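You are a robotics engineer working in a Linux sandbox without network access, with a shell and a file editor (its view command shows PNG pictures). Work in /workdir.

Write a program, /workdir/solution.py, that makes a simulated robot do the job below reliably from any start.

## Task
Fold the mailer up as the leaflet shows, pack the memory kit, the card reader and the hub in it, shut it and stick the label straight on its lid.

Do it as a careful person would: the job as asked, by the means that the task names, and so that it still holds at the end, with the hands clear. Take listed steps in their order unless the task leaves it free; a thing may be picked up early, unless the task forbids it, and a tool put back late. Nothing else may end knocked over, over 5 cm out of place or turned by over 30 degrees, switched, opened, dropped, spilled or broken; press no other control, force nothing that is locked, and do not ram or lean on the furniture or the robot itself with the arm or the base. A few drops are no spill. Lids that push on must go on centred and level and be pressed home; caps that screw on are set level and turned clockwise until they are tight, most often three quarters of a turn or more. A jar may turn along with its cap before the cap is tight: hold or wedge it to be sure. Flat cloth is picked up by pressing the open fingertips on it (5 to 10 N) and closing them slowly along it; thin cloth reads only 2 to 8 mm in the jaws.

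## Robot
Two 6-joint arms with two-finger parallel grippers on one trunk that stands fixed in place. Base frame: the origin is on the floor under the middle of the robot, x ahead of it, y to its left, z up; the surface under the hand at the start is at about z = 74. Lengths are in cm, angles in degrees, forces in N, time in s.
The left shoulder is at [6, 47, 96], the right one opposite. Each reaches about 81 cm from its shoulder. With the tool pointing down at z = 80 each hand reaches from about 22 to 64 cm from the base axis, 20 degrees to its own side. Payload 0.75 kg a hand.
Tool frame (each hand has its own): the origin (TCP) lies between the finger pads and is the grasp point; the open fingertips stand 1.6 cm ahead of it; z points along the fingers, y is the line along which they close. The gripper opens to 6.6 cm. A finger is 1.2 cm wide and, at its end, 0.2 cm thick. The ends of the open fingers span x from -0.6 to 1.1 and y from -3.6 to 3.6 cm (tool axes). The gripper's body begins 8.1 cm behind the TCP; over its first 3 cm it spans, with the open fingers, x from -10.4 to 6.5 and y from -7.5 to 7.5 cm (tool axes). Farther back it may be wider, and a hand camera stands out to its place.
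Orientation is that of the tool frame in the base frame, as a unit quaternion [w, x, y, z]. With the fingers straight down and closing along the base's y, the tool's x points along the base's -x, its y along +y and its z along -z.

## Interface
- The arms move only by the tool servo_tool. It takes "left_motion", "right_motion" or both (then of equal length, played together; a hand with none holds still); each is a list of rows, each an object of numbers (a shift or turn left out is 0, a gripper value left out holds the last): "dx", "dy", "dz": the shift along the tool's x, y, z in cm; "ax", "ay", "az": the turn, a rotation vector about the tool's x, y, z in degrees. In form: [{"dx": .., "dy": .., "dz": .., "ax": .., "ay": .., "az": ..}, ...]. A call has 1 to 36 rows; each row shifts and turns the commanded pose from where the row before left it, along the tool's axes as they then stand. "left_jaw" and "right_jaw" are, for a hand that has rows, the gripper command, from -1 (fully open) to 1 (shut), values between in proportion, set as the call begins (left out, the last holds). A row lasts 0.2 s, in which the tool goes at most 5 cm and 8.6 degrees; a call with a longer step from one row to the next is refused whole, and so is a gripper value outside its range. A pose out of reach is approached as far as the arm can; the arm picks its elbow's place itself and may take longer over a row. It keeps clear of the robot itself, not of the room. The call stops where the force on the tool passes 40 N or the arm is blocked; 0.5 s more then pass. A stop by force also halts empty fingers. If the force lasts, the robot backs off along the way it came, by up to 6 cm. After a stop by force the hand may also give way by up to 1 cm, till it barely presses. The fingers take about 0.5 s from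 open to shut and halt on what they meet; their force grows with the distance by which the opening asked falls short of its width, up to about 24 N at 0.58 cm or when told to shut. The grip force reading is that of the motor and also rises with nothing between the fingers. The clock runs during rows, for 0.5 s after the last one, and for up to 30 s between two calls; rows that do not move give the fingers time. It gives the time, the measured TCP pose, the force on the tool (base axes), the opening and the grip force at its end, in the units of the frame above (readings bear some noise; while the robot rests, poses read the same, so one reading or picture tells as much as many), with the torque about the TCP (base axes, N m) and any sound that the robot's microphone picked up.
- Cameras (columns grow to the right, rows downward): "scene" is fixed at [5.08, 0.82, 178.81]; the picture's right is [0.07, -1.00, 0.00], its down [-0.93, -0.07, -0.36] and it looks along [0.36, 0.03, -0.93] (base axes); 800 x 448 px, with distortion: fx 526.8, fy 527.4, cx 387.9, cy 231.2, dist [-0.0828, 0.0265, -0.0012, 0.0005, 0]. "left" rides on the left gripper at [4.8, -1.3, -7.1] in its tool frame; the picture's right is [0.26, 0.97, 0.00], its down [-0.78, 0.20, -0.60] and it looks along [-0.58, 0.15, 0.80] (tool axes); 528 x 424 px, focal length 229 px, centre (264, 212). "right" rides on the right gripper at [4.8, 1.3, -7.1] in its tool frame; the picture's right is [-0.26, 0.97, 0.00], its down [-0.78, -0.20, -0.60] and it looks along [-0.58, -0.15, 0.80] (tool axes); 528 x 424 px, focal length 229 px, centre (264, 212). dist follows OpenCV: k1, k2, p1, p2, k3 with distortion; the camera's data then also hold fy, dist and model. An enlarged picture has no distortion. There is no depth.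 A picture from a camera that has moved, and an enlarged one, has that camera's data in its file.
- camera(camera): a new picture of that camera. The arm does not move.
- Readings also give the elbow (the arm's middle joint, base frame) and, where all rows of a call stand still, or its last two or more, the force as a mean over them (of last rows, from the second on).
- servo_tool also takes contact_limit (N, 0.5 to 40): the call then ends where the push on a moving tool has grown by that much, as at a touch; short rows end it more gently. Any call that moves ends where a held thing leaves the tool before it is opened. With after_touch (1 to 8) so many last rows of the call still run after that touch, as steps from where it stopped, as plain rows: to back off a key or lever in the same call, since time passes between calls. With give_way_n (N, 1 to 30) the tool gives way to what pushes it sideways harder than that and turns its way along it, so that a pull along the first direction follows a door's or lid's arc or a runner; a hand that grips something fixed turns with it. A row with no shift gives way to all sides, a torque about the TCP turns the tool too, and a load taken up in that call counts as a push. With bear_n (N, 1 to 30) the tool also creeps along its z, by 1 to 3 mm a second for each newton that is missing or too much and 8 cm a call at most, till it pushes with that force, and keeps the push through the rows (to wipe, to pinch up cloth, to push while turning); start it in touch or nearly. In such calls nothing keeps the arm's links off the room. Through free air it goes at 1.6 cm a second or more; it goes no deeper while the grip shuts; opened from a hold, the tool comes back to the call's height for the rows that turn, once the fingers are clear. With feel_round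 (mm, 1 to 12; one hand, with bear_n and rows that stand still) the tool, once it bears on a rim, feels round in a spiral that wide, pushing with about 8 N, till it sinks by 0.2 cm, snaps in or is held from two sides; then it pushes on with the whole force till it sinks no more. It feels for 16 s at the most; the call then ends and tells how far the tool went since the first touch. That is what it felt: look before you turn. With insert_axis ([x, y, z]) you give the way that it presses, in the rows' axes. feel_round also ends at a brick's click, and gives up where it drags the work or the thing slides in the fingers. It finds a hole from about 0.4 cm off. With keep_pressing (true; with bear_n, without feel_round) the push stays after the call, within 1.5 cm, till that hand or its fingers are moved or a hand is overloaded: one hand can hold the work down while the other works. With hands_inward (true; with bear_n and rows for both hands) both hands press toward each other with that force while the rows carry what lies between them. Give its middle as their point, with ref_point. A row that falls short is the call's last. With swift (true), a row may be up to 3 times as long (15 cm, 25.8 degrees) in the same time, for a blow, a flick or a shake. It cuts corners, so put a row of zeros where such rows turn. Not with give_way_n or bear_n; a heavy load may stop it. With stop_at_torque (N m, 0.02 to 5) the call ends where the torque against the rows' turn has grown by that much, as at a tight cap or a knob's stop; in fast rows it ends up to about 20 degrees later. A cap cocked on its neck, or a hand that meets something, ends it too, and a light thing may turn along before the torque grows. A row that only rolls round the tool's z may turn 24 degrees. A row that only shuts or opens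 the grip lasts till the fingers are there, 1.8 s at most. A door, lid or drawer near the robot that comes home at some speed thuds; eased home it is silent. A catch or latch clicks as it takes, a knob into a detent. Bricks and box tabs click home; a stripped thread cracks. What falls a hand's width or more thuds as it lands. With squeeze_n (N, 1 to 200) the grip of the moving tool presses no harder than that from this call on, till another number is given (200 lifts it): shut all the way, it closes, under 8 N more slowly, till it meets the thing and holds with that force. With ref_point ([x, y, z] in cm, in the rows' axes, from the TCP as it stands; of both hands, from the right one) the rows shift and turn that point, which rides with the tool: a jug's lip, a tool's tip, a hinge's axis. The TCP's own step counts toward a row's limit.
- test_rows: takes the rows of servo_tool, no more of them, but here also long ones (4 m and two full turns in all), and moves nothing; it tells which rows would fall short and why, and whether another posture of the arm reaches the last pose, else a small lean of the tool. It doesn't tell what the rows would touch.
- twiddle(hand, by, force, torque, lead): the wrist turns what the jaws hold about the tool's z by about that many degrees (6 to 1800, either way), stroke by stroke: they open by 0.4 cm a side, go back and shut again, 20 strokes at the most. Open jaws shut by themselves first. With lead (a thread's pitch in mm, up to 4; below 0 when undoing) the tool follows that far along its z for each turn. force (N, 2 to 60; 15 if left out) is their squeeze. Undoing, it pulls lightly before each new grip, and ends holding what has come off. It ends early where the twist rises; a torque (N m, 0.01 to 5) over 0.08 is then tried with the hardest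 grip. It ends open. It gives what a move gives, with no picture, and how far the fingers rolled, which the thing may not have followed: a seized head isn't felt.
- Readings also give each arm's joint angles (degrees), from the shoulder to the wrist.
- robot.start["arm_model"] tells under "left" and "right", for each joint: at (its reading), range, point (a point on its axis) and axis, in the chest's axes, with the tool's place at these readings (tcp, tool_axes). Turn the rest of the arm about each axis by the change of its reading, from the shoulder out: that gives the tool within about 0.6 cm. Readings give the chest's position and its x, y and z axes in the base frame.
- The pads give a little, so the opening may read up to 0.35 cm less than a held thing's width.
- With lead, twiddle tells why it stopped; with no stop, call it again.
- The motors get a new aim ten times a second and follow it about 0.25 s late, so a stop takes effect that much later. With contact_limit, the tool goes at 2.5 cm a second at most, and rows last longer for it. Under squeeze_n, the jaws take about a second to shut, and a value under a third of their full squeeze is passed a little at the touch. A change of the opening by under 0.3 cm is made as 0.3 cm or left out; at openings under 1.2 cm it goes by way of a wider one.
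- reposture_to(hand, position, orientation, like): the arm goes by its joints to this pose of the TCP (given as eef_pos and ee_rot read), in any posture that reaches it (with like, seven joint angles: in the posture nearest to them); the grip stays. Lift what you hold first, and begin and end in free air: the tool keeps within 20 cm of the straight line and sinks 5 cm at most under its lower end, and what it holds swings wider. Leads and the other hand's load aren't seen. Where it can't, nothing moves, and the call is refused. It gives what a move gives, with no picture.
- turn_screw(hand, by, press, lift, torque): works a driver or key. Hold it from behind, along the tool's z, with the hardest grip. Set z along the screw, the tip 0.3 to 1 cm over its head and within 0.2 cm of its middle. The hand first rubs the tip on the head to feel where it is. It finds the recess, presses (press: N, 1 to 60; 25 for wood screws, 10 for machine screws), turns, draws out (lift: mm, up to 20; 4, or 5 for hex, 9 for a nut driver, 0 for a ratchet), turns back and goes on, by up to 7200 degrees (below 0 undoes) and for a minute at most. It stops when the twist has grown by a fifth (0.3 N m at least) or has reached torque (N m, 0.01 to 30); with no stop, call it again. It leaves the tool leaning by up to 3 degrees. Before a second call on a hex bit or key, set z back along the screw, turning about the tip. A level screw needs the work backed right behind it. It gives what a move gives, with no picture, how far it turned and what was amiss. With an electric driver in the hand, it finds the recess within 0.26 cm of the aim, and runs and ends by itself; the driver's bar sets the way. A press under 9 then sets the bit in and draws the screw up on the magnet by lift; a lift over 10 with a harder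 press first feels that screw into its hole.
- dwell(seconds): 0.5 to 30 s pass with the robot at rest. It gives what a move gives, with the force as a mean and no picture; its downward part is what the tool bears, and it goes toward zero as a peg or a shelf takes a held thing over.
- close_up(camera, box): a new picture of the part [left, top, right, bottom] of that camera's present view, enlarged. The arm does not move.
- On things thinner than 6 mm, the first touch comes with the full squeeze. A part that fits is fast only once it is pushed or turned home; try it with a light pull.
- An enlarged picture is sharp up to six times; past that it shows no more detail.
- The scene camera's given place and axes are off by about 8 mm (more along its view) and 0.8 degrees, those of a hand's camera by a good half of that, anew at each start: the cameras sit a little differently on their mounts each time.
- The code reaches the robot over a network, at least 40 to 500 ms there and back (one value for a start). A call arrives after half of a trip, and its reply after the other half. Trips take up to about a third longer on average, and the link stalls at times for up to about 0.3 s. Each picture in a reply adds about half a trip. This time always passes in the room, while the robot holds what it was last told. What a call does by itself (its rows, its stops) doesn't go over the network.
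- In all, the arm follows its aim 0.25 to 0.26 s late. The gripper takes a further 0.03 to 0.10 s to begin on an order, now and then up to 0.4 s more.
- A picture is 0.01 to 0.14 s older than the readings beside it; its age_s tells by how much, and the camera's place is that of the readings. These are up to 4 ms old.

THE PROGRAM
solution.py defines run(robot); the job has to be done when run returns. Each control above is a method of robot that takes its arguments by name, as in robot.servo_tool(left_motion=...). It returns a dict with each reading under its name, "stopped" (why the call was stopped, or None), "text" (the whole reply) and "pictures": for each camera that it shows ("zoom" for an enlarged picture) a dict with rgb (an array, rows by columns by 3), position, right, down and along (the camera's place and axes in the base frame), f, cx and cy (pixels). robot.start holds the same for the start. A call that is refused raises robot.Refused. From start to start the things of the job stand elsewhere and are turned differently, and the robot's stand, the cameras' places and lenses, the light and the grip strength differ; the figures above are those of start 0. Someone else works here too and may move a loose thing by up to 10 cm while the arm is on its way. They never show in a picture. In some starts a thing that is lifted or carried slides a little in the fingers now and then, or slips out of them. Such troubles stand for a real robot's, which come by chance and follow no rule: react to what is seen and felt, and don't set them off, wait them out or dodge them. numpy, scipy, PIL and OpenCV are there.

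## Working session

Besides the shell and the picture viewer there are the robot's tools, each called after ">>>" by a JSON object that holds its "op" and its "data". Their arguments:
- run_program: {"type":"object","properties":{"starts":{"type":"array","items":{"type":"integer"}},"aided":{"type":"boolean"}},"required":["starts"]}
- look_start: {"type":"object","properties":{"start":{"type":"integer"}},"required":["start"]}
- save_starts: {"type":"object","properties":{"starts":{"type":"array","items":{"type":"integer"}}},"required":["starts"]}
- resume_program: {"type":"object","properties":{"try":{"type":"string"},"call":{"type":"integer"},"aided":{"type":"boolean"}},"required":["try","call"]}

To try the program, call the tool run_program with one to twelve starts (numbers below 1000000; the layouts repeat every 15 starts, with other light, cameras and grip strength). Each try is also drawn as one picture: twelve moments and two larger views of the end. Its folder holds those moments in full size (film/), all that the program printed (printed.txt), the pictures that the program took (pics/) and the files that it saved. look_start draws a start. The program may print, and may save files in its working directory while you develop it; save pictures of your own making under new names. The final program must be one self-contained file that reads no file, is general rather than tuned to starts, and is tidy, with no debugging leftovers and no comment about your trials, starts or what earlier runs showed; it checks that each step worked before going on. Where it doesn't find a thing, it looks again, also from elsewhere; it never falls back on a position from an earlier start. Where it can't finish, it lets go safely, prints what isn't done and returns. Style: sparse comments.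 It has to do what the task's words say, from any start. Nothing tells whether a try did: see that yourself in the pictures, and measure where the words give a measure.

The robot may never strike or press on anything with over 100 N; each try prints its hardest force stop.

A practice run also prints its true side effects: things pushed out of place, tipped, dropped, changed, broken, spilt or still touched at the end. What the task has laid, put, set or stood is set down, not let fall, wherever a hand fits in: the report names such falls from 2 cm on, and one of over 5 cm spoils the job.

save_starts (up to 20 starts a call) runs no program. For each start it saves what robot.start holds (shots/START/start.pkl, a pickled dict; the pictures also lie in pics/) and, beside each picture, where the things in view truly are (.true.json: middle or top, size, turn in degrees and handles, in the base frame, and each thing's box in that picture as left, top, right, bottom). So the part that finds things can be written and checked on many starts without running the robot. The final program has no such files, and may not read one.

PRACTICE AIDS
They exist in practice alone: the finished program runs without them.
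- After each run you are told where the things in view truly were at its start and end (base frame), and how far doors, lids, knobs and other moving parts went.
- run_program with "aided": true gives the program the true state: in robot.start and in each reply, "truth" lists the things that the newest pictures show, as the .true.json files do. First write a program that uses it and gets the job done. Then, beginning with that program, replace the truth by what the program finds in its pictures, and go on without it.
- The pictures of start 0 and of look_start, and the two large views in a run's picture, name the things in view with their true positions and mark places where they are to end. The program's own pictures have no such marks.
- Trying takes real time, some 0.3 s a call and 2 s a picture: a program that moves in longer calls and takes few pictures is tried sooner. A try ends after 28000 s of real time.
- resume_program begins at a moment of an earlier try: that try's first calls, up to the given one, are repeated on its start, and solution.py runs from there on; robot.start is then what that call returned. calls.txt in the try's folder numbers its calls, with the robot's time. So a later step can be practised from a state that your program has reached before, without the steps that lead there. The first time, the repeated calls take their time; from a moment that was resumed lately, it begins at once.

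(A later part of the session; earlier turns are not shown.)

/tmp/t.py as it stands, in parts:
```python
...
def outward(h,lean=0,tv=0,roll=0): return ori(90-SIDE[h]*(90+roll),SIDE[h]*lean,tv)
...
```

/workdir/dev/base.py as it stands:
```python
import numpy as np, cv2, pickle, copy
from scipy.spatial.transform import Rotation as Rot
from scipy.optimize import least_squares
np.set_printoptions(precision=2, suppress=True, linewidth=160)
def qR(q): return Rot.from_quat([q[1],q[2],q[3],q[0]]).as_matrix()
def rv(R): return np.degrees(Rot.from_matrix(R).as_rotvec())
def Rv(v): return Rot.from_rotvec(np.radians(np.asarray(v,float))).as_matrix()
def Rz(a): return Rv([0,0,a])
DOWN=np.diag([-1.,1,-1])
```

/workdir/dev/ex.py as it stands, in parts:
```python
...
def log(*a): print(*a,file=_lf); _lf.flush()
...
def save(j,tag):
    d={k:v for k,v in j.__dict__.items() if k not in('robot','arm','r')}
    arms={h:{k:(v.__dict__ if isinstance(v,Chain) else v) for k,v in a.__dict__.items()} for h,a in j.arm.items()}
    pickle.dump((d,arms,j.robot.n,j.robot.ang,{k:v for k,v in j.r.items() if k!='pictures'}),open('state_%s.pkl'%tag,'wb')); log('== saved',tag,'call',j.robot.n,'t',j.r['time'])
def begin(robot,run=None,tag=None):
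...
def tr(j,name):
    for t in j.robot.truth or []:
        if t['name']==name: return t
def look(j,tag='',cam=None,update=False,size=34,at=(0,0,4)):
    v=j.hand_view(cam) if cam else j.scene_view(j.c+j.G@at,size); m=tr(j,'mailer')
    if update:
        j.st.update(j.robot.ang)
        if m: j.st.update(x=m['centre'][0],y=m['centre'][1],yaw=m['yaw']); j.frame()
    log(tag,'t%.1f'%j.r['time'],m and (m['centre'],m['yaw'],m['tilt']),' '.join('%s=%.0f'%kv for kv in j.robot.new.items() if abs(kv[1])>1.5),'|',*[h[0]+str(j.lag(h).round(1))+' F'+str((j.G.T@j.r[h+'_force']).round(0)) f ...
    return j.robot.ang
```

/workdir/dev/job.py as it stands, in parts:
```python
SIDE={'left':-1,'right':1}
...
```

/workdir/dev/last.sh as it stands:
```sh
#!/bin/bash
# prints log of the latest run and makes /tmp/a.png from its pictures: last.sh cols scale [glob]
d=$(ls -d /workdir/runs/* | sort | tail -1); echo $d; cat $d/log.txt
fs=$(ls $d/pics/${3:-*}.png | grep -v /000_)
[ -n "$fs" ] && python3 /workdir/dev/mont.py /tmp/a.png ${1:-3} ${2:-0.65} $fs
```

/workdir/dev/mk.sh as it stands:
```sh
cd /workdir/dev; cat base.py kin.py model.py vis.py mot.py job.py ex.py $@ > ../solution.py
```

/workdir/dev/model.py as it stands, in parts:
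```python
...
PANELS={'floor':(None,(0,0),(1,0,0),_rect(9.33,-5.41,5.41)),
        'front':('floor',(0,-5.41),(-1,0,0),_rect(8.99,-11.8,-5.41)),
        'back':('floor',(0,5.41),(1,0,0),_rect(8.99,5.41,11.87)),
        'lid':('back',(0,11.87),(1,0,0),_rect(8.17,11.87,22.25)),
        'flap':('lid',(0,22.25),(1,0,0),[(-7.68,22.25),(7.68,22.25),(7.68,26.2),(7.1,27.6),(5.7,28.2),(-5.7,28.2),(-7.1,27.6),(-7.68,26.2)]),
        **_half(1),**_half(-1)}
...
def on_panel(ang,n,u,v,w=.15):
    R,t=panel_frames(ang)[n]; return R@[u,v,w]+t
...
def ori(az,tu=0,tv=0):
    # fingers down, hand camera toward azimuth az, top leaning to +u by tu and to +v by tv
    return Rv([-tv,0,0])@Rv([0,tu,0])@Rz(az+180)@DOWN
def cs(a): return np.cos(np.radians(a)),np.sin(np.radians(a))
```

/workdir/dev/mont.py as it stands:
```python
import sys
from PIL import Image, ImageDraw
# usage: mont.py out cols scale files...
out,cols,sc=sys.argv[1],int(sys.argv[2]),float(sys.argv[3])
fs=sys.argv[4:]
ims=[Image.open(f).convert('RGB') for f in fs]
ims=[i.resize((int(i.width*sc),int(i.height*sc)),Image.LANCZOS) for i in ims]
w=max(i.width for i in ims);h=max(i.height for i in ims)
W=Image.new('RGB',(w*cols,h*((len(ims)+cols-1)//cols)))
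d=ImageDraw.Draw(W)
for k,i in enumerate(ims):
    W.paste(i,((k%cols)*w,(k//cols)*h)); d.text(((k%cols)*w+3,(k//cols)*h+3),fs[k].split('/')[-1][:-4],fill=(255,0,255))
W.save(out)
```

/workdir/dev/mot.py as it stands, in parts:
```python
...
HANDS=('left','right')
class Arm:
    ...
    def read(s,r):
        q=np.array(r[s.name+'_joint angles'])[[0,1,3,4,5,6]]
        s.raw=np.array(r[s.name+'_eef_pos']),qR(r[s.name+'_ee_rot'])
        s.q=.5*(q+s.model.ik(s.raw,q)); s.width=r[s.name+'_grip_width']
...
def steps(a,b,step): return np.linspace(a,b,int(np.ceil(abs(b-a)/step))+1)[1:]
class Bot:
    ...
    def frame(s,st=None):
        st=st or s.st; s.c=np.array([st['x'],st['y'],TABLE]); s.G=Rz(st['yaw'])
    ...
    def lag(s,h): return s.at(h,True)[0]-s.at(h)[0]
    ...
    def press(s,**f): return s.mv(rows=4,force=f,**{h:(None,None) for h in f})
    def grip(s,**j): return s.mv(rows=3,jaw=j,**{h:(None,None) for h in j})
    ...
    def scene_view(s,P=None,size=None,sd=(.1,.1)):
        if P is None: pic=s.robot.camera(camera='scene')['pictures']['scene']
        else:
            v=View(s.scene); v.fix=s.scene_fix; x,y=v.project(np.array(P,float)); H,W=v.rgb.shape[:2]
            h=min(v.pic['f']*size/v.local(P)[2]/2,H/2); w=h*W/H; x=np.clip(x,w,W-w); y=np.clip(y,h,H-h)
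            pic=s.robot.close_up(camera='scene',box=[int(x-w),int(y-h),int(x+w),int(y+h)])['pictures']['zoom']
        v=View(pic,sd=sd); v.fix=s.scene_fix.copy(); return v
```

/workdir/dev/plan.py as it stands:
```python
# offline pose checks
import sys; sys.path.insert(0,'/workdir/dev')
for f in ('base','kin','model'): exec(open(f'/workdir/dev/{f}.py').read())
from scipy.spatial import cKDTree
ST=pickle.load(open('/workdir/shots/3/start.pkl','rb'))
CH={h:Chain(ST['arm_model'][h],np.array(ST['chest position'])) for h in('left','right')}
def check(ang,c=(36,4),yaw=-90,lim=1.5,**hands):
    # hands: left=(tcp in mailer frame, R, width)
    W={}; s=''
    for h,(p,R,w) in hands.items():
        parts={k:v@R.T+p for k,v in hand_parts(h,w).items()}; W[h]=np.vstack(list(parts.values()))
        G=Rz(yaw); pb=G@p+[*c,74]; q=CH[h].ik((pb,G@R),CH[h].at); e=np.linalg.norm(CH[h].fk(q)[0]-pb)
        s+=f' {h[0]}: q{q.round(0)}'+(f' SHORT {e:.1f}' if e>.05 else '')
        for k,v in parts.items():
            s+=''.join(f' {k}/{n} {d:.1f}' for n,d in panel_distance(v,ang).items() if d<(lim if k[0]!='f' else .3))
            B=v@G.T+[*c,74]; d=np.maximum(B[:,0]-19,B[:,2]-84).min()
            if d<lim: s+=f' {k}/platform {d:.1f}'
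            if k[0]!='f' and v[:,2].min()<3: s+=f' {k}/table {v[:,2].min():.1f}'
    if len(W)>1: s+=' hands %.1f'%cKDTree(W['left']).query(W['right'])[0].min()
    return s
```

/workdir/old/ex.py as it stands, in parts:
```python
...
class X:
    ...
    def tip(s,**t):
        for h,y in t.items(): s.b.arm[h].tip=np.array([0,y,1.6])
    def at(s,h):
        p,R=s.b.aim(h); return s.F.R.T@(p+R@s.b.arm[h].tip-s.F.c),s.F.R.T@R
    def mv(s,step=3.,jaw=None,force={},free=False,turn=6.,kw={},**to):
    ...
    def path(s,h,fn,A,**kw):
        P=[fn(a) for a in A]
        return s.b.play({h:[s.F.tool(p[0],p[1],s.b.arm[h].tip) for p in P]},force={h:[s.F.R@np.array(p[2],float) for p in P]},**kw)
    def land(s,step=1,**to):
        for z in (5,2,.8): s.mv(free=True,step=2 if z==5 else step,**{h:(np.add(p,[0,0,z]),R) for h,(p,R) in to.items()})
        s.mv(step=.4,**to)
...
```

View /tmp/a.png

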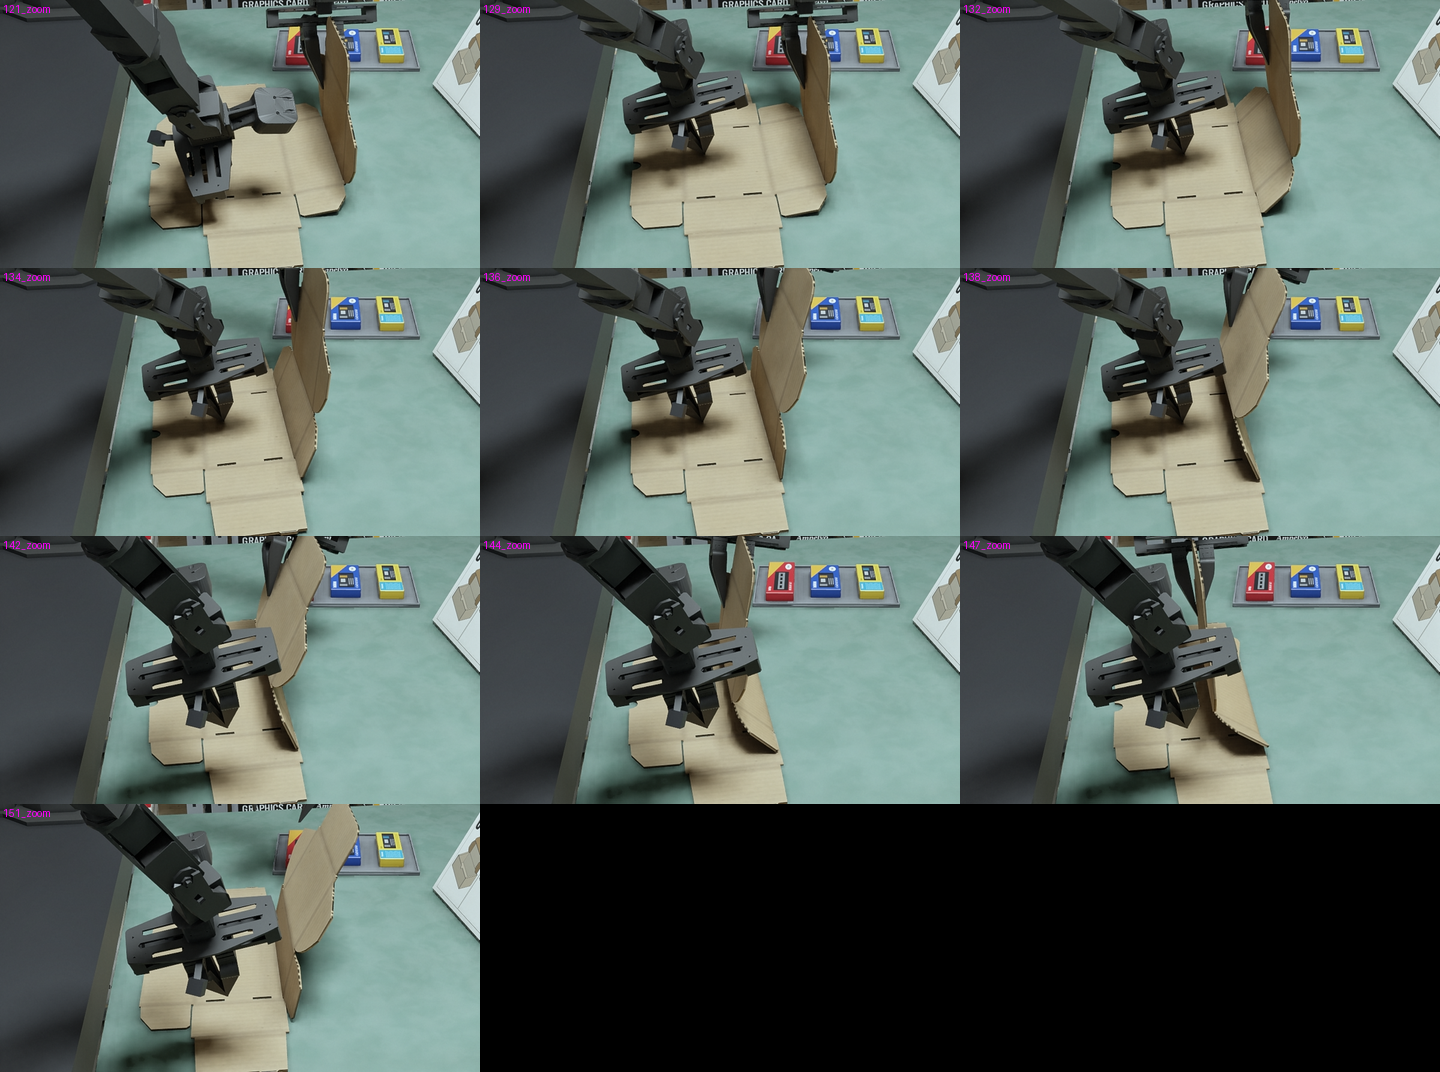

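```bash
cd /workdir
cat >> dev/ex.py <<'E'
def ask(j,tag,*names):
    for n in names:
        P=np.mean(PANELS[n][3],0); j.scene_view(j.c+j.G@on_panel(j.robot.ang,n,*P),7)
    m=tr(j,'mailer'); log(tag,'t%.1f'%j.r['time'],m and (m['centre'],m['yaw'],m['tilt']),' '.join('%s=%.1f'%kv for kv in j.robot.ang.items() if abs(kv[1])>1.5),'|',*[h[0]+str(j.lag(h).round(1))+' F'+str((j.G.T@j.r[h+'_force']).round(0)) for h in HANDS])
    return j.robot.ang
E
cat > dev/e11.py <<'E'
def run(robot):
    j=begin(robot,'026','b170'); h,o='left','right'; sd=SIDE[h]
    j.mv(free=True,**{o:((22,-3,22),None)})
    def g(a):
        la=np.interp(a,[12,60,80,100,125,170],[90,90,80,70,65,90])
        return on_panel(dict(back=a,lid=la-a),'lid',sd*8.3,16.6),outward(h,25,90-la),(0,0,0)
    ask(j,'max','back'); j.robot.dwell(seconds=30); ask(j,'dwelt','back')
    j.path(steps(172,95,5),**{h:g}); j.grip(**{h:-1}); j.mv(**{h:(j.at(h)[0]+[sd*9,0,3],None)}); ask(j,'rest','back','lid'); 
    j.robot.dwell(seconds=20); ask(j,'rest','back','lid'); look(j,update=True); save(j,'b1')
    log(j.robot.truth)
E
sh dev/mk.sh e11.py
```

```text
(no output)
```

>>> {"op": "resume_program", "data": {"try": "runs/026_start3", "call": 117, "aided": true}}

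```text
start 3: the program ran to its end; ended at 226 s after 13 calls; force stops 0; side effects: none; picture: runs/027_start3/film.png
truly, at the start (base frame, cm): mailer middle [35.4, 11.3, 74.1], turned -87.0 degrees; memory kit middle [45.4, 42.0, 75.2], turned 82.0 degrees; mailer inside top [35.8, 11.3, 74.3], turned -87.0 degrees; card reader middle [52.9, 40.9, 75.2], turned 82.0 degrees; hub middle [60.5, 39.9, 75.2], turned 82.0 degrees; label middle [32.9, -32.3, 81.5], turned -95.0 degrees; mailer right outer wall middle [35.9, -1.3, 74.1], turned to -0.0 degrees (shut 90.0, open 0.0); mailer right wall top middle [36.1, -4.8, 74.1], turned to 0.0 degrees (shut 90.0, open 0.0); mailer right inner wall middle [36.2, -8.4, 74.1], turned to 0.0 degrees (shut 90.0, open 0.0); mailer right front ear middle [27.4, -0.4, 74.1], turned to -0.0 degrees (shut 90.0, open 0.0); mailer right back ear middle [44.4, 0.3, 74.1], turned to 0.0 degrees (shut 90.0, open 0.0); mailer left inner wall middle [34.5, 31.0, 74.1], turned to 0.0 degrees (shut 90.0, open 0.0); mailer left wall top middle [34.6, 27.5, 74.1], turned to 0.0 degrees (shut 90.0, open 0.0); order tray middle [52.9, 40.9, 74.4], turned 82.0 degrees; mailer left back ear middle [43.3, 23.1, 74.1], turned to 0.0 degrees (shut 90.0, open 0.0); mailer front wall middle [26.7, 10.9, 74.1], turned to 0.0 degrees (shut 90.0, open 0.0)
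truly, at the end (base frame, cm): mailer middle [34.2, 6.1, 74.1], turned -91.0 degrees; memory kit middle [45.4, 42.0, 75.2], turned 82.0 degrees; mailer inside top [34.6, 6.1, 74.3], turned -91.0 degrees; card reader middle [52.9, 40.9, 75.2], turned 82.0 degrees; hub middle [60.5, 39.9, 75.2], turned 82.0 degrees; label middle [32.9, -32.3, 81.5], turned -95.0 degrees; mailer left lid wing middle [41.5, 16.6, 85.5], turned to 1.4 degrees (shut 90.0, open 0.0); mailer left back ear middle [41.2, 16.8, 77.3], turned to -40.8 degrees (shut 90.0, open 0.0); mailer left wall top middle [34.6, 22.3, 74.2], turned to 0.1 degrees (shut 90.0, open 0.0); mailer left inner wall middle [34.6, 25.9, 74.2], turned to -0.0 degrees (shut 90.0, open 0.0); mailer left outer wall middle [34.5, 18.7, 74.2], turned to 0.1 degrees (shut 90.0, open 0.0); mailer lid middle [41.3, 6.0, 85.4], turned to -27.0 degrees (shut 90.0, open 0.0); mailer tuck flap middle [44.6, 5.9, 92.9], turned to 0.0 degrees (shut 90.0, open 0.0); mailer right lid wing middle [41.1, -4.6, 85.4], turned to 0.0 degrees (shut 90.0, open 0.0); mailer back wall middle [39.4, 6.0, 77.4], turned to 93.3 degrees (shut 90.0, open 0.0); mailer left front ear middle [25.9, 17.7, 74.2], turned to 0.1 degrees (shut 90.0, open 0.0)
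truly, parts that move: mailer right outer wall turns from 90 (shut) to 0 (open) degrees: -0 at the start, -0 to 0.3 on the way, -0 at the end; mailer right wall top turns from 90 (shut) to 0 (open) degrees: 0 at the start, 0 to 0.1 on the way, 0.1 at the end; mailer right inner wall turns from 90 (shut) to 0 (open) degrees: 0 at the start, 0 to 0 on the way, -0 at the end; mailer right front ear turns from 90 (shut) to 0 (open) degrees: -0 at the start, -0 to -0 on the way, 0 at the end; mailer right back ear turns from 90 (shut) to 0 (open) degrees: 0 at the start, -16.7 to 0.1 on the way, -16.7 at the end; mailer left inner wall turns from 90 (shut) to 0 (open) degrees: 0 at the start, 0 to 0 on the way, -0 at the end; mailer left wall top turns from 90 (shut) to 0 (open) degrees: 0 at the start, 0 to 0.1 on the way, 0.1 at the end; mailer left back ear turns from 90 (shut) to 0 (open) degrees: 0 at the start, -71.9 to 0.1 on the way, -40.8 at the end
```

```bash
cd /workdir; dev/last.sh 3 0.6 '*zoom' | cut -c1-900
```

```text
/workdir/runs/027_start3
max t164.5 ([34.3, 4.7, 74.1], -88.0, 0) earBL=-29.1 earBR=-16.7 back=149.2 lid=-57.1 | l[1.3 0.8 2.3] F[-3. -1. 22.] r[ 0.   0.1 -0.2] F[ 0. -0. -4.]
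dwelt t164.5 ([34.1, 4.9, 74.2], -89.0, 0) earBL=-71.9 earBR=-16.7 back=160.4 lid=-67.9 | l[1.3 0.8 2.3] F[-3. -1. 22.] r[ 0.   0.1 -0.2] F[ 0. -0. -4.]
rest t203.2 ([34.2, 6.1, 74.1], -91.0, 0) earBL=-40.8 earBR=-16.7 back=93.3 lid=-27.0 | l[-0.1  0.1 -0.2] F[ 3.  7. -3.] r[0.  0.3 0.4] F[-1.  2. -1.]
rest t203.2 ([34.2, 6.1, 74.1], -91.0, 0) earBL=-40.8 earBR=-16.7 back=93.3 lid=-27.0 | l[-0.1  0.1 -0.2] F[ 3.  7. -3.] r[0.  0.3 0.4] F[-1.  2. -1.]
 t203.2 ([34.2, 6.1, 74.1], -91.0, 0) earBL=-41 lid=-27 back=93 | l[-0.1  0.1 -0.2] F[ 2.  7. -3.] r[-0.   0.3  0.4] F[-1.  1. -1.]
== saved b1 call 130 t 203.2
[{'name': 'mailer', 'centre': [34.2, 6.1, 74.1], 'size': [18.6, 10.8, 0.3], 'yaw': -91.0, 'tilt': 0, 'foot_top_z': [74.0, 74.3]}, {'name': 'memory kit', 'centre': [45.4, 42.0, 75.2], 'size': [14.0, 4.6, 1.6], 'yaw': 82.0, 'tilt': 0, 'foot_top_z': [74.4, 76.0]}, {'name': 'mailer inside', 'top': [34.6, 6.1, 74.3], 'size': [14.2, 8.1], 'yaw': -91.0}, {'name': 'card reader', 'centre': [52.9, 40.9, 75.2], 'size': [11.0, 5.0, 1.6], 'yaw': 82.0, 'tilt': 0, 'foot_top_z': [74.4, 76.0]}, {'name': 'hub', 'centre': [60.5, 39.9, 75.2], 'size': [12.0, 4.0, 1.6], 'yaw': 82.0, 'tilt': 0, 'foot_top_z': [74.4, 76.0]}, {'name': 'label', 'centre': [32.9, -32.3, 81.5], 'size': [6.0, 8.0, 0.0], 'yaw': -95.0, 'tilt': 0, 'foot_top_z': [81.4, 81.6]}, {'name': 'mailer left lid wing', 'centre': [41.5, 16.6, 85.5], 'handles': [[41.9, 19.0, 86.4]], 'moves': 'turns', 'axis': [0.4, -0.01, 0.92], 'pivot': [41.4, 14.2, 
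```

```bash
cd /workdir
cat > dev/e11.py <<'E'
def run(robot):
    j=begin(robot,'026','b125'); h,o='left','right'; sd=SIDE[h]
    j.press(**{o:(0,0,0)}); p,R=j.at(o); j.mv(free=True,**{o:[(p+[0,0,2],R),(p+[-sd*18,0,6],R),((22,-3,22),None)]})
    def g(a):
        la=np.interp(a,[12,60,80,100,125,170],[90,90,80,70,65,90])
        return on_panel(dict(back=a,lid=la-a),'lid',sd*8.3,16.6),outward(h,25,90-la),(0,0,0)
    j.path(steps(125,146,4),**{h:g})
    ask(j,'max','back','lid')
    for i in range(5): j.robot.dwell(seconds=30); ask(j,'dwelt','back')
    j.path(steps(146,95,5),**{h:g}); j.grip(**{h:-1}); j.mv(**{h:(j.at(h)[0]+[sd*9,0,3],None)}); ask(j,'rest','back','lid'); 
    j.robot.dwell(seconds=30); ask(j,'rest','back','lid'); look(j,update=True); save(j,'b1')
E
sh dev/mk.sh e11.py
```

```text
(no output)
```

>>> {"op": "resume_program", "data": {"try": "runs/026_start3", "call": 110, "aided": true}}

```text
start 3: the program ran to its end; ended at 356 s after 24 calls; force stops 0; side effects: none; picture: runs/028_start3/film.png
truly, at the start (base frame, cm): mailer middle [35.4, 11.3, 74.1], turned -87.0 degrees; memory kit middle [45.4, 42.0, 75.2], turned 82.0 degrees; mailer inside top [35.8, 11.3, 74.3], turned -87.0 degrees; card reader middle [52.9, 40.9, 75.2], turned 82.0 degrees; hub middle [60.5, 39.9, 75.2], turned 82.0 degrees; label middle [32.9, -32.3, 81.5], turned -95.0 degrees; mailer right outer wall middle [35.9, -1.3, 74.1], turned to -0.0 degrees (shut 90.0, open 0.0); mailer right wall top middle [36.1, -4.8, 74.1], turned to 0.0 degrees (shut 90.0, open 0.0); mailer right inner wall middle [36.2, -8.4, 74.1], turned to 0.0 degrees (shut 90.0, open 0.0); mailer right front ear middle [27.4, -0.4, 74.1], turned to -0.0 degrees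 (shut 90.0, open 0.0); mailer right back ear middle [44.4, 0.3, 74.1], turned to 0.0 degrees (shut 90.0, open 0.0); mailer left inner wall middle [34.5, 31.0, 74.1], turned to 0.0 degrees (shut 90.0, open 0.0); mailer left wall top middle [34.6, 27.5, 74.1], turned to 0.0 degrees (shut 90.0, open 0.0); order tray middle [52.9, 40.9, 74.4], turned 82.0 degrees; mailer left back ear middle [43.3, 23.1, 74.1], turned to 0.0 degrees (shut 90.0, open 0.0); mailer front wall middle [26.7, 10.9, 74.1], turned to 0.0 degrees (shut 90.0, open 0.0)
truly, at the end (base frame, cm): mailer middle [33.2, 5.9, 74.1], turned -87.0 degrees; memory kit middle [45.4, 42.0, 75.2], turned 82.0 degrees; mailer inside top [33.6, 6.0, 74.3], turned -87.0 degrees; card reader middle [52.9, 40.9, 75.2], turned 82.0 degrees; hub middle [60.5, 39.9, 75.2], turned 82.0 degrees; label middle [32.9, -32.3, 81.5], turned -95.0 degrees; mailer left lid wing middle [42.4, 16.9, 84.9], turned to -0.6 degrees (shut 90.0, open 0.0); mailer left back ear middle [38.9, 17.6, 77.2], turned to -1.4 degrees (shut 90.0, open 0.0); mailer left wall top middle [32.5, 22.1, 74.2], turned to 0.1 degrees (shut 90.0, open 0.0); mailer left inner wall middle [32.3, 25.6, 74.2], turned to -0.0 degrees (shut 90.0, open 0.0); mailer left outer wall middle [32.6, 18.5, 74.2], turned to 0.2 degrees (shut 90.0, open 0.0); mailer lid middle [42.8, 6.4, 85.0], turned to -16.7 degrees (shut 90.0, open 0.0); mailer tuck flap middle [47.0, 6.5, 91.9], turned to 0.0 degrees (shut 90.0, open 0.0); mailer back wall middle [39.4, 6.2, 77.3], turned to 75.8 degrees (shut 90.0, open 0.0); mailer right lid wing middle [43.3, -4.2, 85.0], turned to 0.0 degrees (shut 90.0, open 0.0); mailer left front ear middle [24.2, 16.9, 74.2], turned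 to 0.1 degrees (shut 90.0, open 0.0)
truly, parts that move: mailer right outer wall turns from 90 (shut) to 0 (open) degrees: -0 at the start, -0 to 0.3 on the way, 0.3 at the end; mailer right wall top turns from 90 (shut) to 0 (open) degrees: 0 at the start, 0 to 0.1 on the way, 0.1 at the end; mailer right inner wall turns from 90 (shut) to 0 (open) degrees: 0 at the start, 0 to 0 on the way, 0 at the end; mailer right front ear turns from 90 (shut) to 0 (open) degrees: -0 at the start, -0 to -0 on the way, 0 at the end; mailer right back ear turns from 90 (shut) to 0 (open) degrees: 0 at the start, 0 to 0.1 on the way, 0.1 at the end; mailer left inner wall turns from 90 (shut) to 0 (open) degrees: 0 at the start, 0 to 0 on the way, -0 at the end; mailer left wall top turns from 90 (shut) to 0 (open) degrees: 0 at the start, 0 to 0.1 on the way, 0.1 at the end; mailer left back ear turns from 90 (shut) to 0 (open) degrees: 0 at the start, -1.7 to 0.1 on the way, -1.4 at the end
```

```bash
cd /workdir; dev/last.sh 3 0.6 '*zoom' | cut -c1-200
```

```text
/workdir/runs/028_start3
max t160.2 ([33.7, 5.5, 74.2], -87.0, 0) back=135.2 wingL=-2.8 lid=-58.6 | l[0.4 0.2 0.9] F[1. 3. 9.] r[-0.  -0.1 -0.2] F[-1. -1. -4.]
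dwelt t160.2 ([33.7, 5.5, 74.1], -87.0, 0) earBL=-1.7 back=135.7 wingL=-2.9 lid=-58.6 | l[0.4 0.2 0.9] F[1. 3. 9.] r[-0.  -0.1 -0.2] F[-1. -1. -4.]
dwelt t160.2 ([33.7, 5.5, 74.1], -87.0, 0) earBL=-1.7 back=135.7 wingL=-2.9 lid=-58.5 | l[0.4 0.2 0.9] F[1. 3. 9.] r[-0.  -0.1 -0.2] F[-1. -1. -4.]
dwelt t160.2 ([33.7, 5.5, 74.1], -87.0, 0) earBL=-1.7 back=135.7 wingL=-2.9 lid=-58.4 | l[0.4 0.2 0.9] F[1. 3. 9.] r[-0.  -0.1 -0.2] F[-1. -1. -4.]
dwelt t160.2 ([33.7, 5.5, 74.1], -87.0, 0) earBL=-1.7 back=135.7 wingL=-2.9 lid=-58.3 | l[0.4 0.2 0.9] F[1. 3. 9.] r[-0.  -0.1 -0.2] F[-1. -1. -4.]
dwelt t160.2 ([33.7, 5.5, 74.1], -87.0, 0) earBL=-1.7 back=135.7 wingL=-2.9 lid=-58.3 | l[0.4 0.2 0.9] F[1. 3. 9.] r[-0.  -0.1 -0.2] F[-1. -1. -4.]
rest t323.5 ([33.2, 5.9, 74.1], -87.0, 0) back=75.8 lid=-16.7 | l[-0.1  0.2 -0.2] F[ 3.  8. -2.] r[-0.   0.2  0.4] F[ 0. -0.  0.]
rest t323.5 ([33.2, 5.9, 74.1], -87.0, 0) back=75.8 lid=-16.7 | l[-0.1  0.2 -0.2] F[ 3.  8. -2.] r[-0.   0.2  0.4] F[ 0. -0.  0.]
 t323.5 ([33.2, 5.9, 74.1], -87.0, 0) lid=-17 back=76 | l[-0.1  0.3 -0.2] F[ 3.  8. -1.] r[0.  0.2 0.4] F[ 0. -0.  0.]
== saved b1 call 134 t 323.5
```

```bash
cd /workdir
cat >> dev/plan.py <<'E'
SIDE={'left':-1,'right':1}
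def outward(h,lean=0,tv=0,roll=0): return ori(90-SIDE[h]*(90+roll),SIDE[h]*lean,tv)
T=lambda p,R,w=0,y=0:(np.array(p)-R@[.32,y,1.6],R,w)
E
cat > /tmp/t.py <<'E'
exec(open('/workdir/dev/plan.py').read())
for y in (0,6):
  H=T((1,5.3,.3),outward('right',35,0),6.6)
  print(check({},(37,y),left=T((-4,-11.8,0),outward('left',0,-7),6.6,-3.3),right=H))
  a=dict(front=65); print(check(a,(37,y),left=T(on_panel(a,'front',-4,-11.8),outward('left',10,0),6.6,-3.3),right=H))
  for f in (30,90,120,148):
    a=dict(front=f); print(f,check(a,(37,y),left=T(on_panel(a,'front',-4,-10.5,-.2),outward('left',20,0),0),right=H))
print('ears')
a=dict(front=82,back=80,lid=-25)
for y in (0,6):
  for h,o in(('left','right'),('right','left')):
    sd=SIDE[h]; H={o:T((-sd*1,-1,.3),outward(o,30,0),4)}; n='LR'[sd>0]
    for p,e in(((12.8,4.6,3),(0,0)),((10,0,3.5),(90,0)),((12.8,-4.4,3),(55,0)),((6,0,3.5),(150,150))):
      print(h,p,check({**a,'earB'+n:e[0],'earF'+n:e[1]},(35,y),**{h:T((sd*p[0],*p[1:]),outward(h,50),6.6)},**H))
E
python3 /tmp/t.py | sed 's/f[+-]\/floor -0.[01]//g'
```

```text
 l: q[ 65.  41.  87.  -9.  49. -19.] f-/front 0.0 rail/platform 0.7 r: q[ 43.  49.  81.  48.  35. -83.]  f-/back -0.1 hands 4.4
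 l: q[ 56.  35.  87.   7.  50. -38.] f-/front -0.1 r: q[ 43.  49.  81.  48.  35. -83.]  f-/back -0.1 hands 3.2
30  l: q[ 60.  32. 104.  21.  28. -48.] f+/front -0.1 f-/front -0.1 rail/platform 0.9 r: q[ 43.  49.  81.  48.  35. -83.]  f-/back -0.1 hands 7.4
90  l: q[ 55.  31.  98.  20.  36. -50.] f+/front -0.1 f-/front 0.2 r: q[ 43.  49.  81.  48.  35. -83.]  f-/back -0.1 hands 4.9
120  l: q[ 52.  34.  94.  20.  38. -52.] f+/front -0.0 f-/front 0.2 r: q[ 43.  49.  81.  48.  35. -83.]  f-/back -0.1 rail/front 1.3 hands 4.1
148  l: q[ 50.  38.  90.  21.  38. -55.] f+/front 0.0 f-/front 0.1 r: q[ 43.  49.  81.  48.  35. -83.]  f+/front -0.1 f-/back -0.1 hands 2.2
 l: q[ 62.  34. 103. -10.  41. -21.] f-/front 0.0 rail/platform 0.7 r: q[ 48.  56.  65.  39.  38. -69.]  f-/back -0.1 hands 4.4
 l: q[ 52.  27. 101.   9.  44. -44.] f-/front -0.1 r: q[ 48.  56.  65.  39.  38. -69.]  f-/back -0.1 hands 3.2
30  l: q[ 55.  25. 117.  29.  24. -60.] f+/front -0.1 f-/front -0.1 rail/platform 0.9 r: q[ 48.  56.  65.  39.  38. -69.]  f-/back -0.1 hands 7.4
90  l: q[ 50.  25. 110.  25.  32. -60.] f+/front -0.1 f-/front 0.2 r: q[ 48.  56.  65.  39.  38. -69.]  f-/back -0.1 hands 4.9
120  l: q[ 47.  28. 106.  25.  34. -62.] f+/front -0.0 f-/front 0.2 r: q[ 48.  56.  65.  39.  38. -69.]  f-/back -0.1 rail/front 1.3 hands 4.1
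148  l: q[ 45.  31. 103.  26.  34. -65.] f+/front 0.0 f-/front 0.1 r: q[ 48.  56.  65.  39.  38. -69.]  f+/front -0.1 f-/back -0.1 hands 2.2
ears
left (12.8, 4.6, 3)  l: q[  28.   36.  113.   88.   43. -137.] r: q[ 52.  41.  94.  44.  27. -75.]  f+/front 0.2  rail/front 1.1 rail/back 1.1 rail/lid 0.6 rail/wingR 0.8 hands 12.8
left (10, 0, 3.5)  l: q[  35.   33.  119.   98.   39. -142.] f+/earBL 0.3 r: q[ 52.  41.  94.  44.  27. -75.]  f+/front 0.2  rail/front 1.1 rail/back 1.1 rail/lid 0.6 rail/wingR 0.8 hands 10.1
left (12.8, -4.4, 3)  l: q[  36.   29.  130.  108.   41. -154.] r: q[ 52.  41.  94.  44.  27. -75.]  f+/front 0.2  rail/front 1.1 rail/back 1.1 rail/lid 0.6 rail/wingR 0.8 hands 12.9
left (6, 0, 3.5)  l: q[  40.   35.  113.   98.   36. -137.] f+/earBL 0.3 f-/earFL 0.2 rail/wingL 1.1 r: q[ 52.  41.  94.  44.  27. -75.]  f+/front 0.2  rail/front 1.1 rail/back 1.1 rail/lid 0.6 rail/wingR 0.8 hands 6.3
right (12.8, 4.6, 3)  r: q[  28.   36.  113.   88.   43. -137.] l: q[ 52.  41.  94.  44.  27. -75.]   f-/front 0.2 rail/front 1.1 rail/back 1.1 rail/lid 0.6 rail/wingL 0.8 hands 12.8
right (10, 0, 3.5)  r: q[  35.   33.  119.   98.   39. -142.] f-/earBR 0.3 l: q[ 52.  41.  94.  44.  27. -75.]   f-/front 0.2 rail/front 1.1 rail/back 1.1 rail/lid 0.6 rail/wingL 0.8 hands 10.1
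right (12.8, -4.4, 3)  r: q[  36.   29.  130.  108.   41. -154.] l: q[ 52.  41.  94.  44.  27. -75.]   f-/front 0.2 rail/front 1.1 rail/back 1.1 rail/lid 0.6 rail/wingL 0.8 hands 12.9
right (6, 0, 3.5)  r: q[  40.   35.  113.   98.   36. -137.] f+/earFR 0.2 f-/earBR 0.3 rail/wingR 1.1 l: q[ 52.  41.  94.  44.  27. -75.]   f-/front 0.2 rail/front 1.1 rail/back 1.1 rail/lid 0.6 rail/wingL 0.8 hands 6.3
left (12.8, 4.6, 3)  l: q[  19.   34.  118.   84.   47. -143.] r: q[ 56.  48.  80.  33.  31. -59.]  f+/front 0.2  rail/front 1.1 rail/back 1.1 rail/lid 0.6 rail/wingR 0.8 hands 12.8
left (10, 0, 3.5)  l: q[  27.   30.  126.   94.   43. -148.] f+/earBL 0.3 r: q[ 56.  48.  80.  33.  31. -59.]  f+/front 0.2  rail/front 1.1 rail/back 1.1 rail/lid 0.6 rail/wingR 0.8 hands 10.1
left (12.8, -4.4, 3)  l: q[  26.   27.  137.  102.   45. -159.] r: q[ 56.  48.  80.  33.  31. -59.]  f+/front 0.2  rail/front 1.1 rail/back 1.1 rail/lid 0.6 rail/wingR 0.8 hands 12.9
left (6, 0, 3.5)  l: q[  33.   32.  121.   97.   40. -144.] f+/earBL 0.3 f-/earFL 0.2 rail/wingL 1.1 r: q[ 56.  48.  80.  33.  31. -59.]  f+/front 0.2  rail/front 1.1 rail/back 1.1 rail/lid 0.6 rail/wingR 0.8 hands 6.3
right (12.8, 4.6, 3)  r: q[  35.   39.  105.   88.   39. -130.] l: q[ 46.  36. 107.  55.  25. -92.]   f-/front 0.2 rail/front 1.1 rail/back 1.1 rail/lid 0.6 rail/wingL 0.8 hands 12.8
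right (10, 0, 3.5)  r: q[  43.   37.  109.   97.   35. -134.] f-/earBR 0.3 l: q[ 46.  36. 107.  55.  25. -92.]   f-/front 0.2 rail/front 1.1 rail/back 1.1 rail/lid 0.6 rail/wingL 0.8 hands 10.1
right (12.8, -4.4, 3)  r: q[  44.   33.  122.  110.   36. -148.] l: q[ 46.  36. 107.  55.  25. -92.]   f-/front 0.2 rail/front 1.1 rail/back 1.1 rail/lid 0.6 rail/wingL 0.8 hands 12.9
right (6, 0, 3.5)  r: q[  47.   40.  102.   95.   32. -127.] f+/earFR 0.2 f-/earBR 0.3 rail/wingR 1.1 l: q[ 46.  36. 107.  55.  25. -92.]   f-/front 0.2 rail/front 1.1 rail/back 1.1 rail/lid 0.6 rail/wingL 0.8 hands 6.3
```

```bash
cd /workdir; cat >> dev/job.py <<'E'
    def hold(s,h,p,R,width,force=15):
        s.tip(**{h:0}); s.mv(free=True,jaw={h:1-width/3.3},**{h:(np.add(p,[0,0,9]),R)})
        s.land(**{h:(p,R)}); s.press(**{h:(0,0,-force)})
    def unhold(s,h,to=None):
        s.press(**{h:(0,0,0)}); p,R=s.at(h); s.mv(free=True,**{h:[(p+[0,0,3],R)]+([to] if to else [])})
    def lift_front(s,h='left',o='right'):
        sd=SIDE[h]; s.tip(**{h:sd*3.3}); s.mv(free=True,jaw={h:-1},**{h:((sd*8,-10,9),outward(h,10))})
        H=((-sd*1,5.6,.3),outward(o,38)); s.hold(o,*H,6.6)
        def arc(a):
            c,n=cs(a); F=np.interp(a,[0,35,65],[8,6,2])
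            return on_panel(dict(front=a),'front',sd*4,-11.3)-[0,0,np.interp(a,[0,60],[.2,.4])],outward(h,0,np.interp(a,[0,30],[-7,0])),(0,F*c,-F*n)
        p,R,F=arc(0); s.land(**{h:(p+[0,-1.2,0],R)})
        s.mv(step=.3,force={h:F,o:(0,-6,-16)},**{h:(p,R),o:(None,None)}); look(s,'touch',h)
        s.path(steps(0,66,3),**{h:arc,o:lambda a:(*H,(0,np.interp(a,[30,66],[-6,-1]),-16))}); ask(s,'lifted','front')
        p,R=s.at(h); s.mv(free=True,force={h:(0,0,0),o:(0,0,-15)},**{h:[(p+[0,-1,2.5],R),(p+[0,-1,4],outward(h,20))],o:(None,None)})
    def fold_front(s,h='left',o='right',top=150):
        sd=SIDE[h]; R=outward(h,20); s.tip(**{h:0}); a0=s.st['front']; H=s.at(o)
        def arc(a):
            c,n=cs(a); depth=np.interp(a,[30,45,90,112],[2,2.6,1.8,1.2]); edge=on_panel(dict(front=a),'front',sd*4,-11.8,0)
            p=edge+[0,-.2-.4*depth,-depth] if a<112 else on_panel(dict(front=a),'front',sd*4,-11.8+np.interp(a,[112,135],[1.3,1]),-.1)
            F=np.interp(a,[a0,90,132,top],[0,3,3,16]); return p,R,(0,F*n*np.interp(a,[132,top],[1,.4]),F*c)
        p=arc(a0)[0]+[0,-1,0]
        s.mv(free=True,jaw={h:1},**{h:(p+[0,0,6],R)}); s.mv(step=1,**{h:(p,R)})
        for b0,b1 in((a0,90),(90,130),(130,top)):
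            s.path(steps(b0,b1,3),**{h:arc,o:lambda a:(*H,(0,-np.interp(a,[a0,90,150],[0,2,1]),-15))}); ask(s,'push %d'%b1,'front')
        s.robot.dwell(seconds=1); ask(s,'held','front')
        s.path(steps(top,112,5),**{h:lambda a:(*arc(a)[:2],(0,0,0))}); p,R=s.at(h)
        s.mv(free=True,**{h:[(p+[0,-1.5,3],R),(p+[sd*6,-1,9],R)]}); s.unhold(o,((-sd*14,2,14),outward(o,20)))
E
cat >> dev/ex.py <<'E'
def sync(j,tag,*names):
    ask(j,tag,*names); j.st.update(j.robot.ang); m=tr(j,'mailer')
    if m: j.st.update(x=m['centre'][0],y=m['centre'][1],yaw=m['yaw']); j.frame()
E
cat > dev/e12.py <<'E'
def run(robot):
    j=begin(robot,'019','flat')
    j.lift_front(); sync(j,'rest','front'); save(j,'f1')
    if j.st['front']<15: return
    j.fold_front(); sync(j,'rest','front'); look(j); save(j,'f2')
E
sed -i 's/j.scene_view(j.c+j.G@on_panel(j.robot.ang,n,\*P),7)/j.scene_view(j.c+j.G@on_panel(j.robot.ang,n,*P),11)/' dev/ex.py
sh dev/mk.sh e12.py
```

```text
(no output)
```

>>> {"op": "resume_program", "data": {"try": "runs/019_start3", "call": 39, "aided": true}}

```text
start 3: the program ran to its end; ended at 74 s after 15 calls; force stops 0; side effects: post mailer is still touched; post mailer back is still touched; picture: runs/029_start3/film.png
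truly, at the start (base frame, cm): mailer middle [35.4, 11.3, 74.1], turned -87.0 degrees; memory kit middle [45.4, 42.0, 75.2], turned 82.0 degrees; mailer inside top [35.8, 11.3, 74.3], turned -87.0 degrees; card reader middle [52.9, 40.9, 75.2], turned 82.0 degrees; hub middle [60.5, 39.9, 75.2], turned 82.0 degrees; label middle [32.9, -32.3, 81.5], turned -95.0 degrees; mailer right outer wall middle [35.9, -1.3, 74.1], turned to -0.0 degrees (shut 90.0, open 0.0); mailer right wall top middle [36.1, -4.8, 74.1], turned to 0.0 degrees (shut 90.0, open 0.0); mailer right inner wall middle [36.2, -8.4, 74.1], turned to 0.0 degrees (shut 90.0, open 0.0); mailer right front ear middle [27.4, -0.4, 74.1], turned to -0.0 degrees (shut 90.0, open 0.0); mailer right back ear middle [44.4, 0.3, 74.1], turned to 0.0 degrees (shut 90.0, open 0.0); mailer left inner wall middle [34.5, 31.0, 74.1], turned to 0.0 degrees (shut 90.0, open 0.0); mailer left wall top middle [34.6, 27.5, 74.1], turned to 0.0 degrees (shut 90.0, open 0.0); order tray middle [52.9, 40.9, 74.4], turned 82.0 degrees; mailer left back ear middle [43.3, 23.1, 74.1], turned to 0.0 degrees (shut 90.0, open 0.0); mailer front wall middle [26.7, 10.9, 74.1], turned to 0.0 degrees (shut 90.0, open 0.0)
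truly, at the end (base frame, cm): mailer middle [36.8, 6.2, 74.1], turned -90.0 degrees; memory kit middle [45.4, 42.0, 75.2], turned 82.0 degrees; mailer inside top [37.2, 6.2, 74.3], turned -90.0 degrees; card reader middle [52.9, 40.9, 75.2], turned 82.0 degrees; hub middle [60.5, 39.9, 75.2], turned 82.0 degrees; label middle [32.9, -32.3, 81.5], turned -95.0 degrees; mailer back wall middle [45.5, 6.1, 74.1], turned to -0.0 degrees (shut 90.0, open 0.0); mailer right back ear middle [45.2, -5.2, 74.2], turned to 0.0 degrees (shut 90.0, open 0.0); mailer lid middle [53.9, 6.1, 74.2], turned to 0.0 degrees (shut 90.0, open 0.0); mailer front wall middle [28.2, 6.3, 74.2], turned to 0.0 degrees (shut 90.0, open 0.0); mailer right outer wall middle [36.7, -6.4, 74.2], turned to 0.0 degrees (shut 90.0, open 0.0); mailer left front ear middle [28.4, 17.7, 74.2], turned to 0.0 degrees (shut 90.0, open 0.0); mailer left back ear middle [45.4, 17.5, 74.2], turned to 0.0 degrees (shut 90.0, open 0.0); mailer left outer wall middle [36.9, 18.8, 74.2], turned to 0.0 degrees (shut 90.0, open 0.0); mailer right lid wing middle [53.9, -4.5, 74.2], turned to 0.0 degrees (shut 90.0, open 0.0); mailer right wall top middle [36.7, -10.0, 74.2], turned to 0.1 degrees (shut 90.0, open 0.0)
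truly, parts that move: mailer right outer wall turns from 90 (shut) to 0 (open) degrees: -0 at the start, -0 to -0 on the way, 0 at the end; mailer right wall top turns from 90 (shut) to 0 (open) degrees: 0 at the start, 0 to 0.1 on the way, 0.1 at the end; mailer right inner wall turns from 90 (shut) to 0 (open) degrees: 0 at the start, 0 to 0 on the way, 0 at the end; mailer right front ear turns from 90 (shut) to 0 (open) degrees: -0 at the start, -0 to -0 on the way, 0 at the end; mailer right back ear turns from 90 (shut) to 0 (open) degrees: 0 at the start, 0 to 0 on the way, 0 at the end; mailer left inner wall turns from 90 (shut) to 0 (open) degrees: 0 at the start, 0 to 0 on the way, -0 at the end; mailer left wall top turns from 90 (shut) to 0 (open) degrees: 0 at the start, 0 to 0.2 on the way, 0.1 at the end; mailer left back ear turns from 90 (shut) to 0 (open) degrees: 0 at the start, 0 to 0 on the way, 0 at the end
```

```bash
cd /workdir; dev/last.sh 3 0.5 '*zoom' | cut -c1-200
```

```text
/workdir/runs/029_start3
touch t65.2 ([36.8, 6.2, 74.1], -90.0, 0)  | l[-0.1 -0.4  0.1] F[ -9. -17.   6.] r[-0.4  0.1  0.2] F[ 6.  1. 19.]
lifted t70.8 ([36.8, 6.2, 74.1], -90.0, 0)  | l[-0.1  0.2 -0.1] F[-5. -4.  2.] r[-0.4  0.1  0.3] F[-5.  5. 19.]
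rest t73.1 ([36.8, 6.2, 74.1], -90.0, 0)  | l[-0.1  0.  -0.2] F[ 6.  5. -2.] r[-0.4  0.1  0.2] F[ 3. -1. 19.]
== saved f1 call 54 t 73.1
```

```bash
cd /workdir; python3 dev/mont.py /tmp/a.png 2 1 $(ls runs/029_start3/pics/*.png | grep -v /000_) runs/029_start3/film/10*
```

```text
(no output)
```

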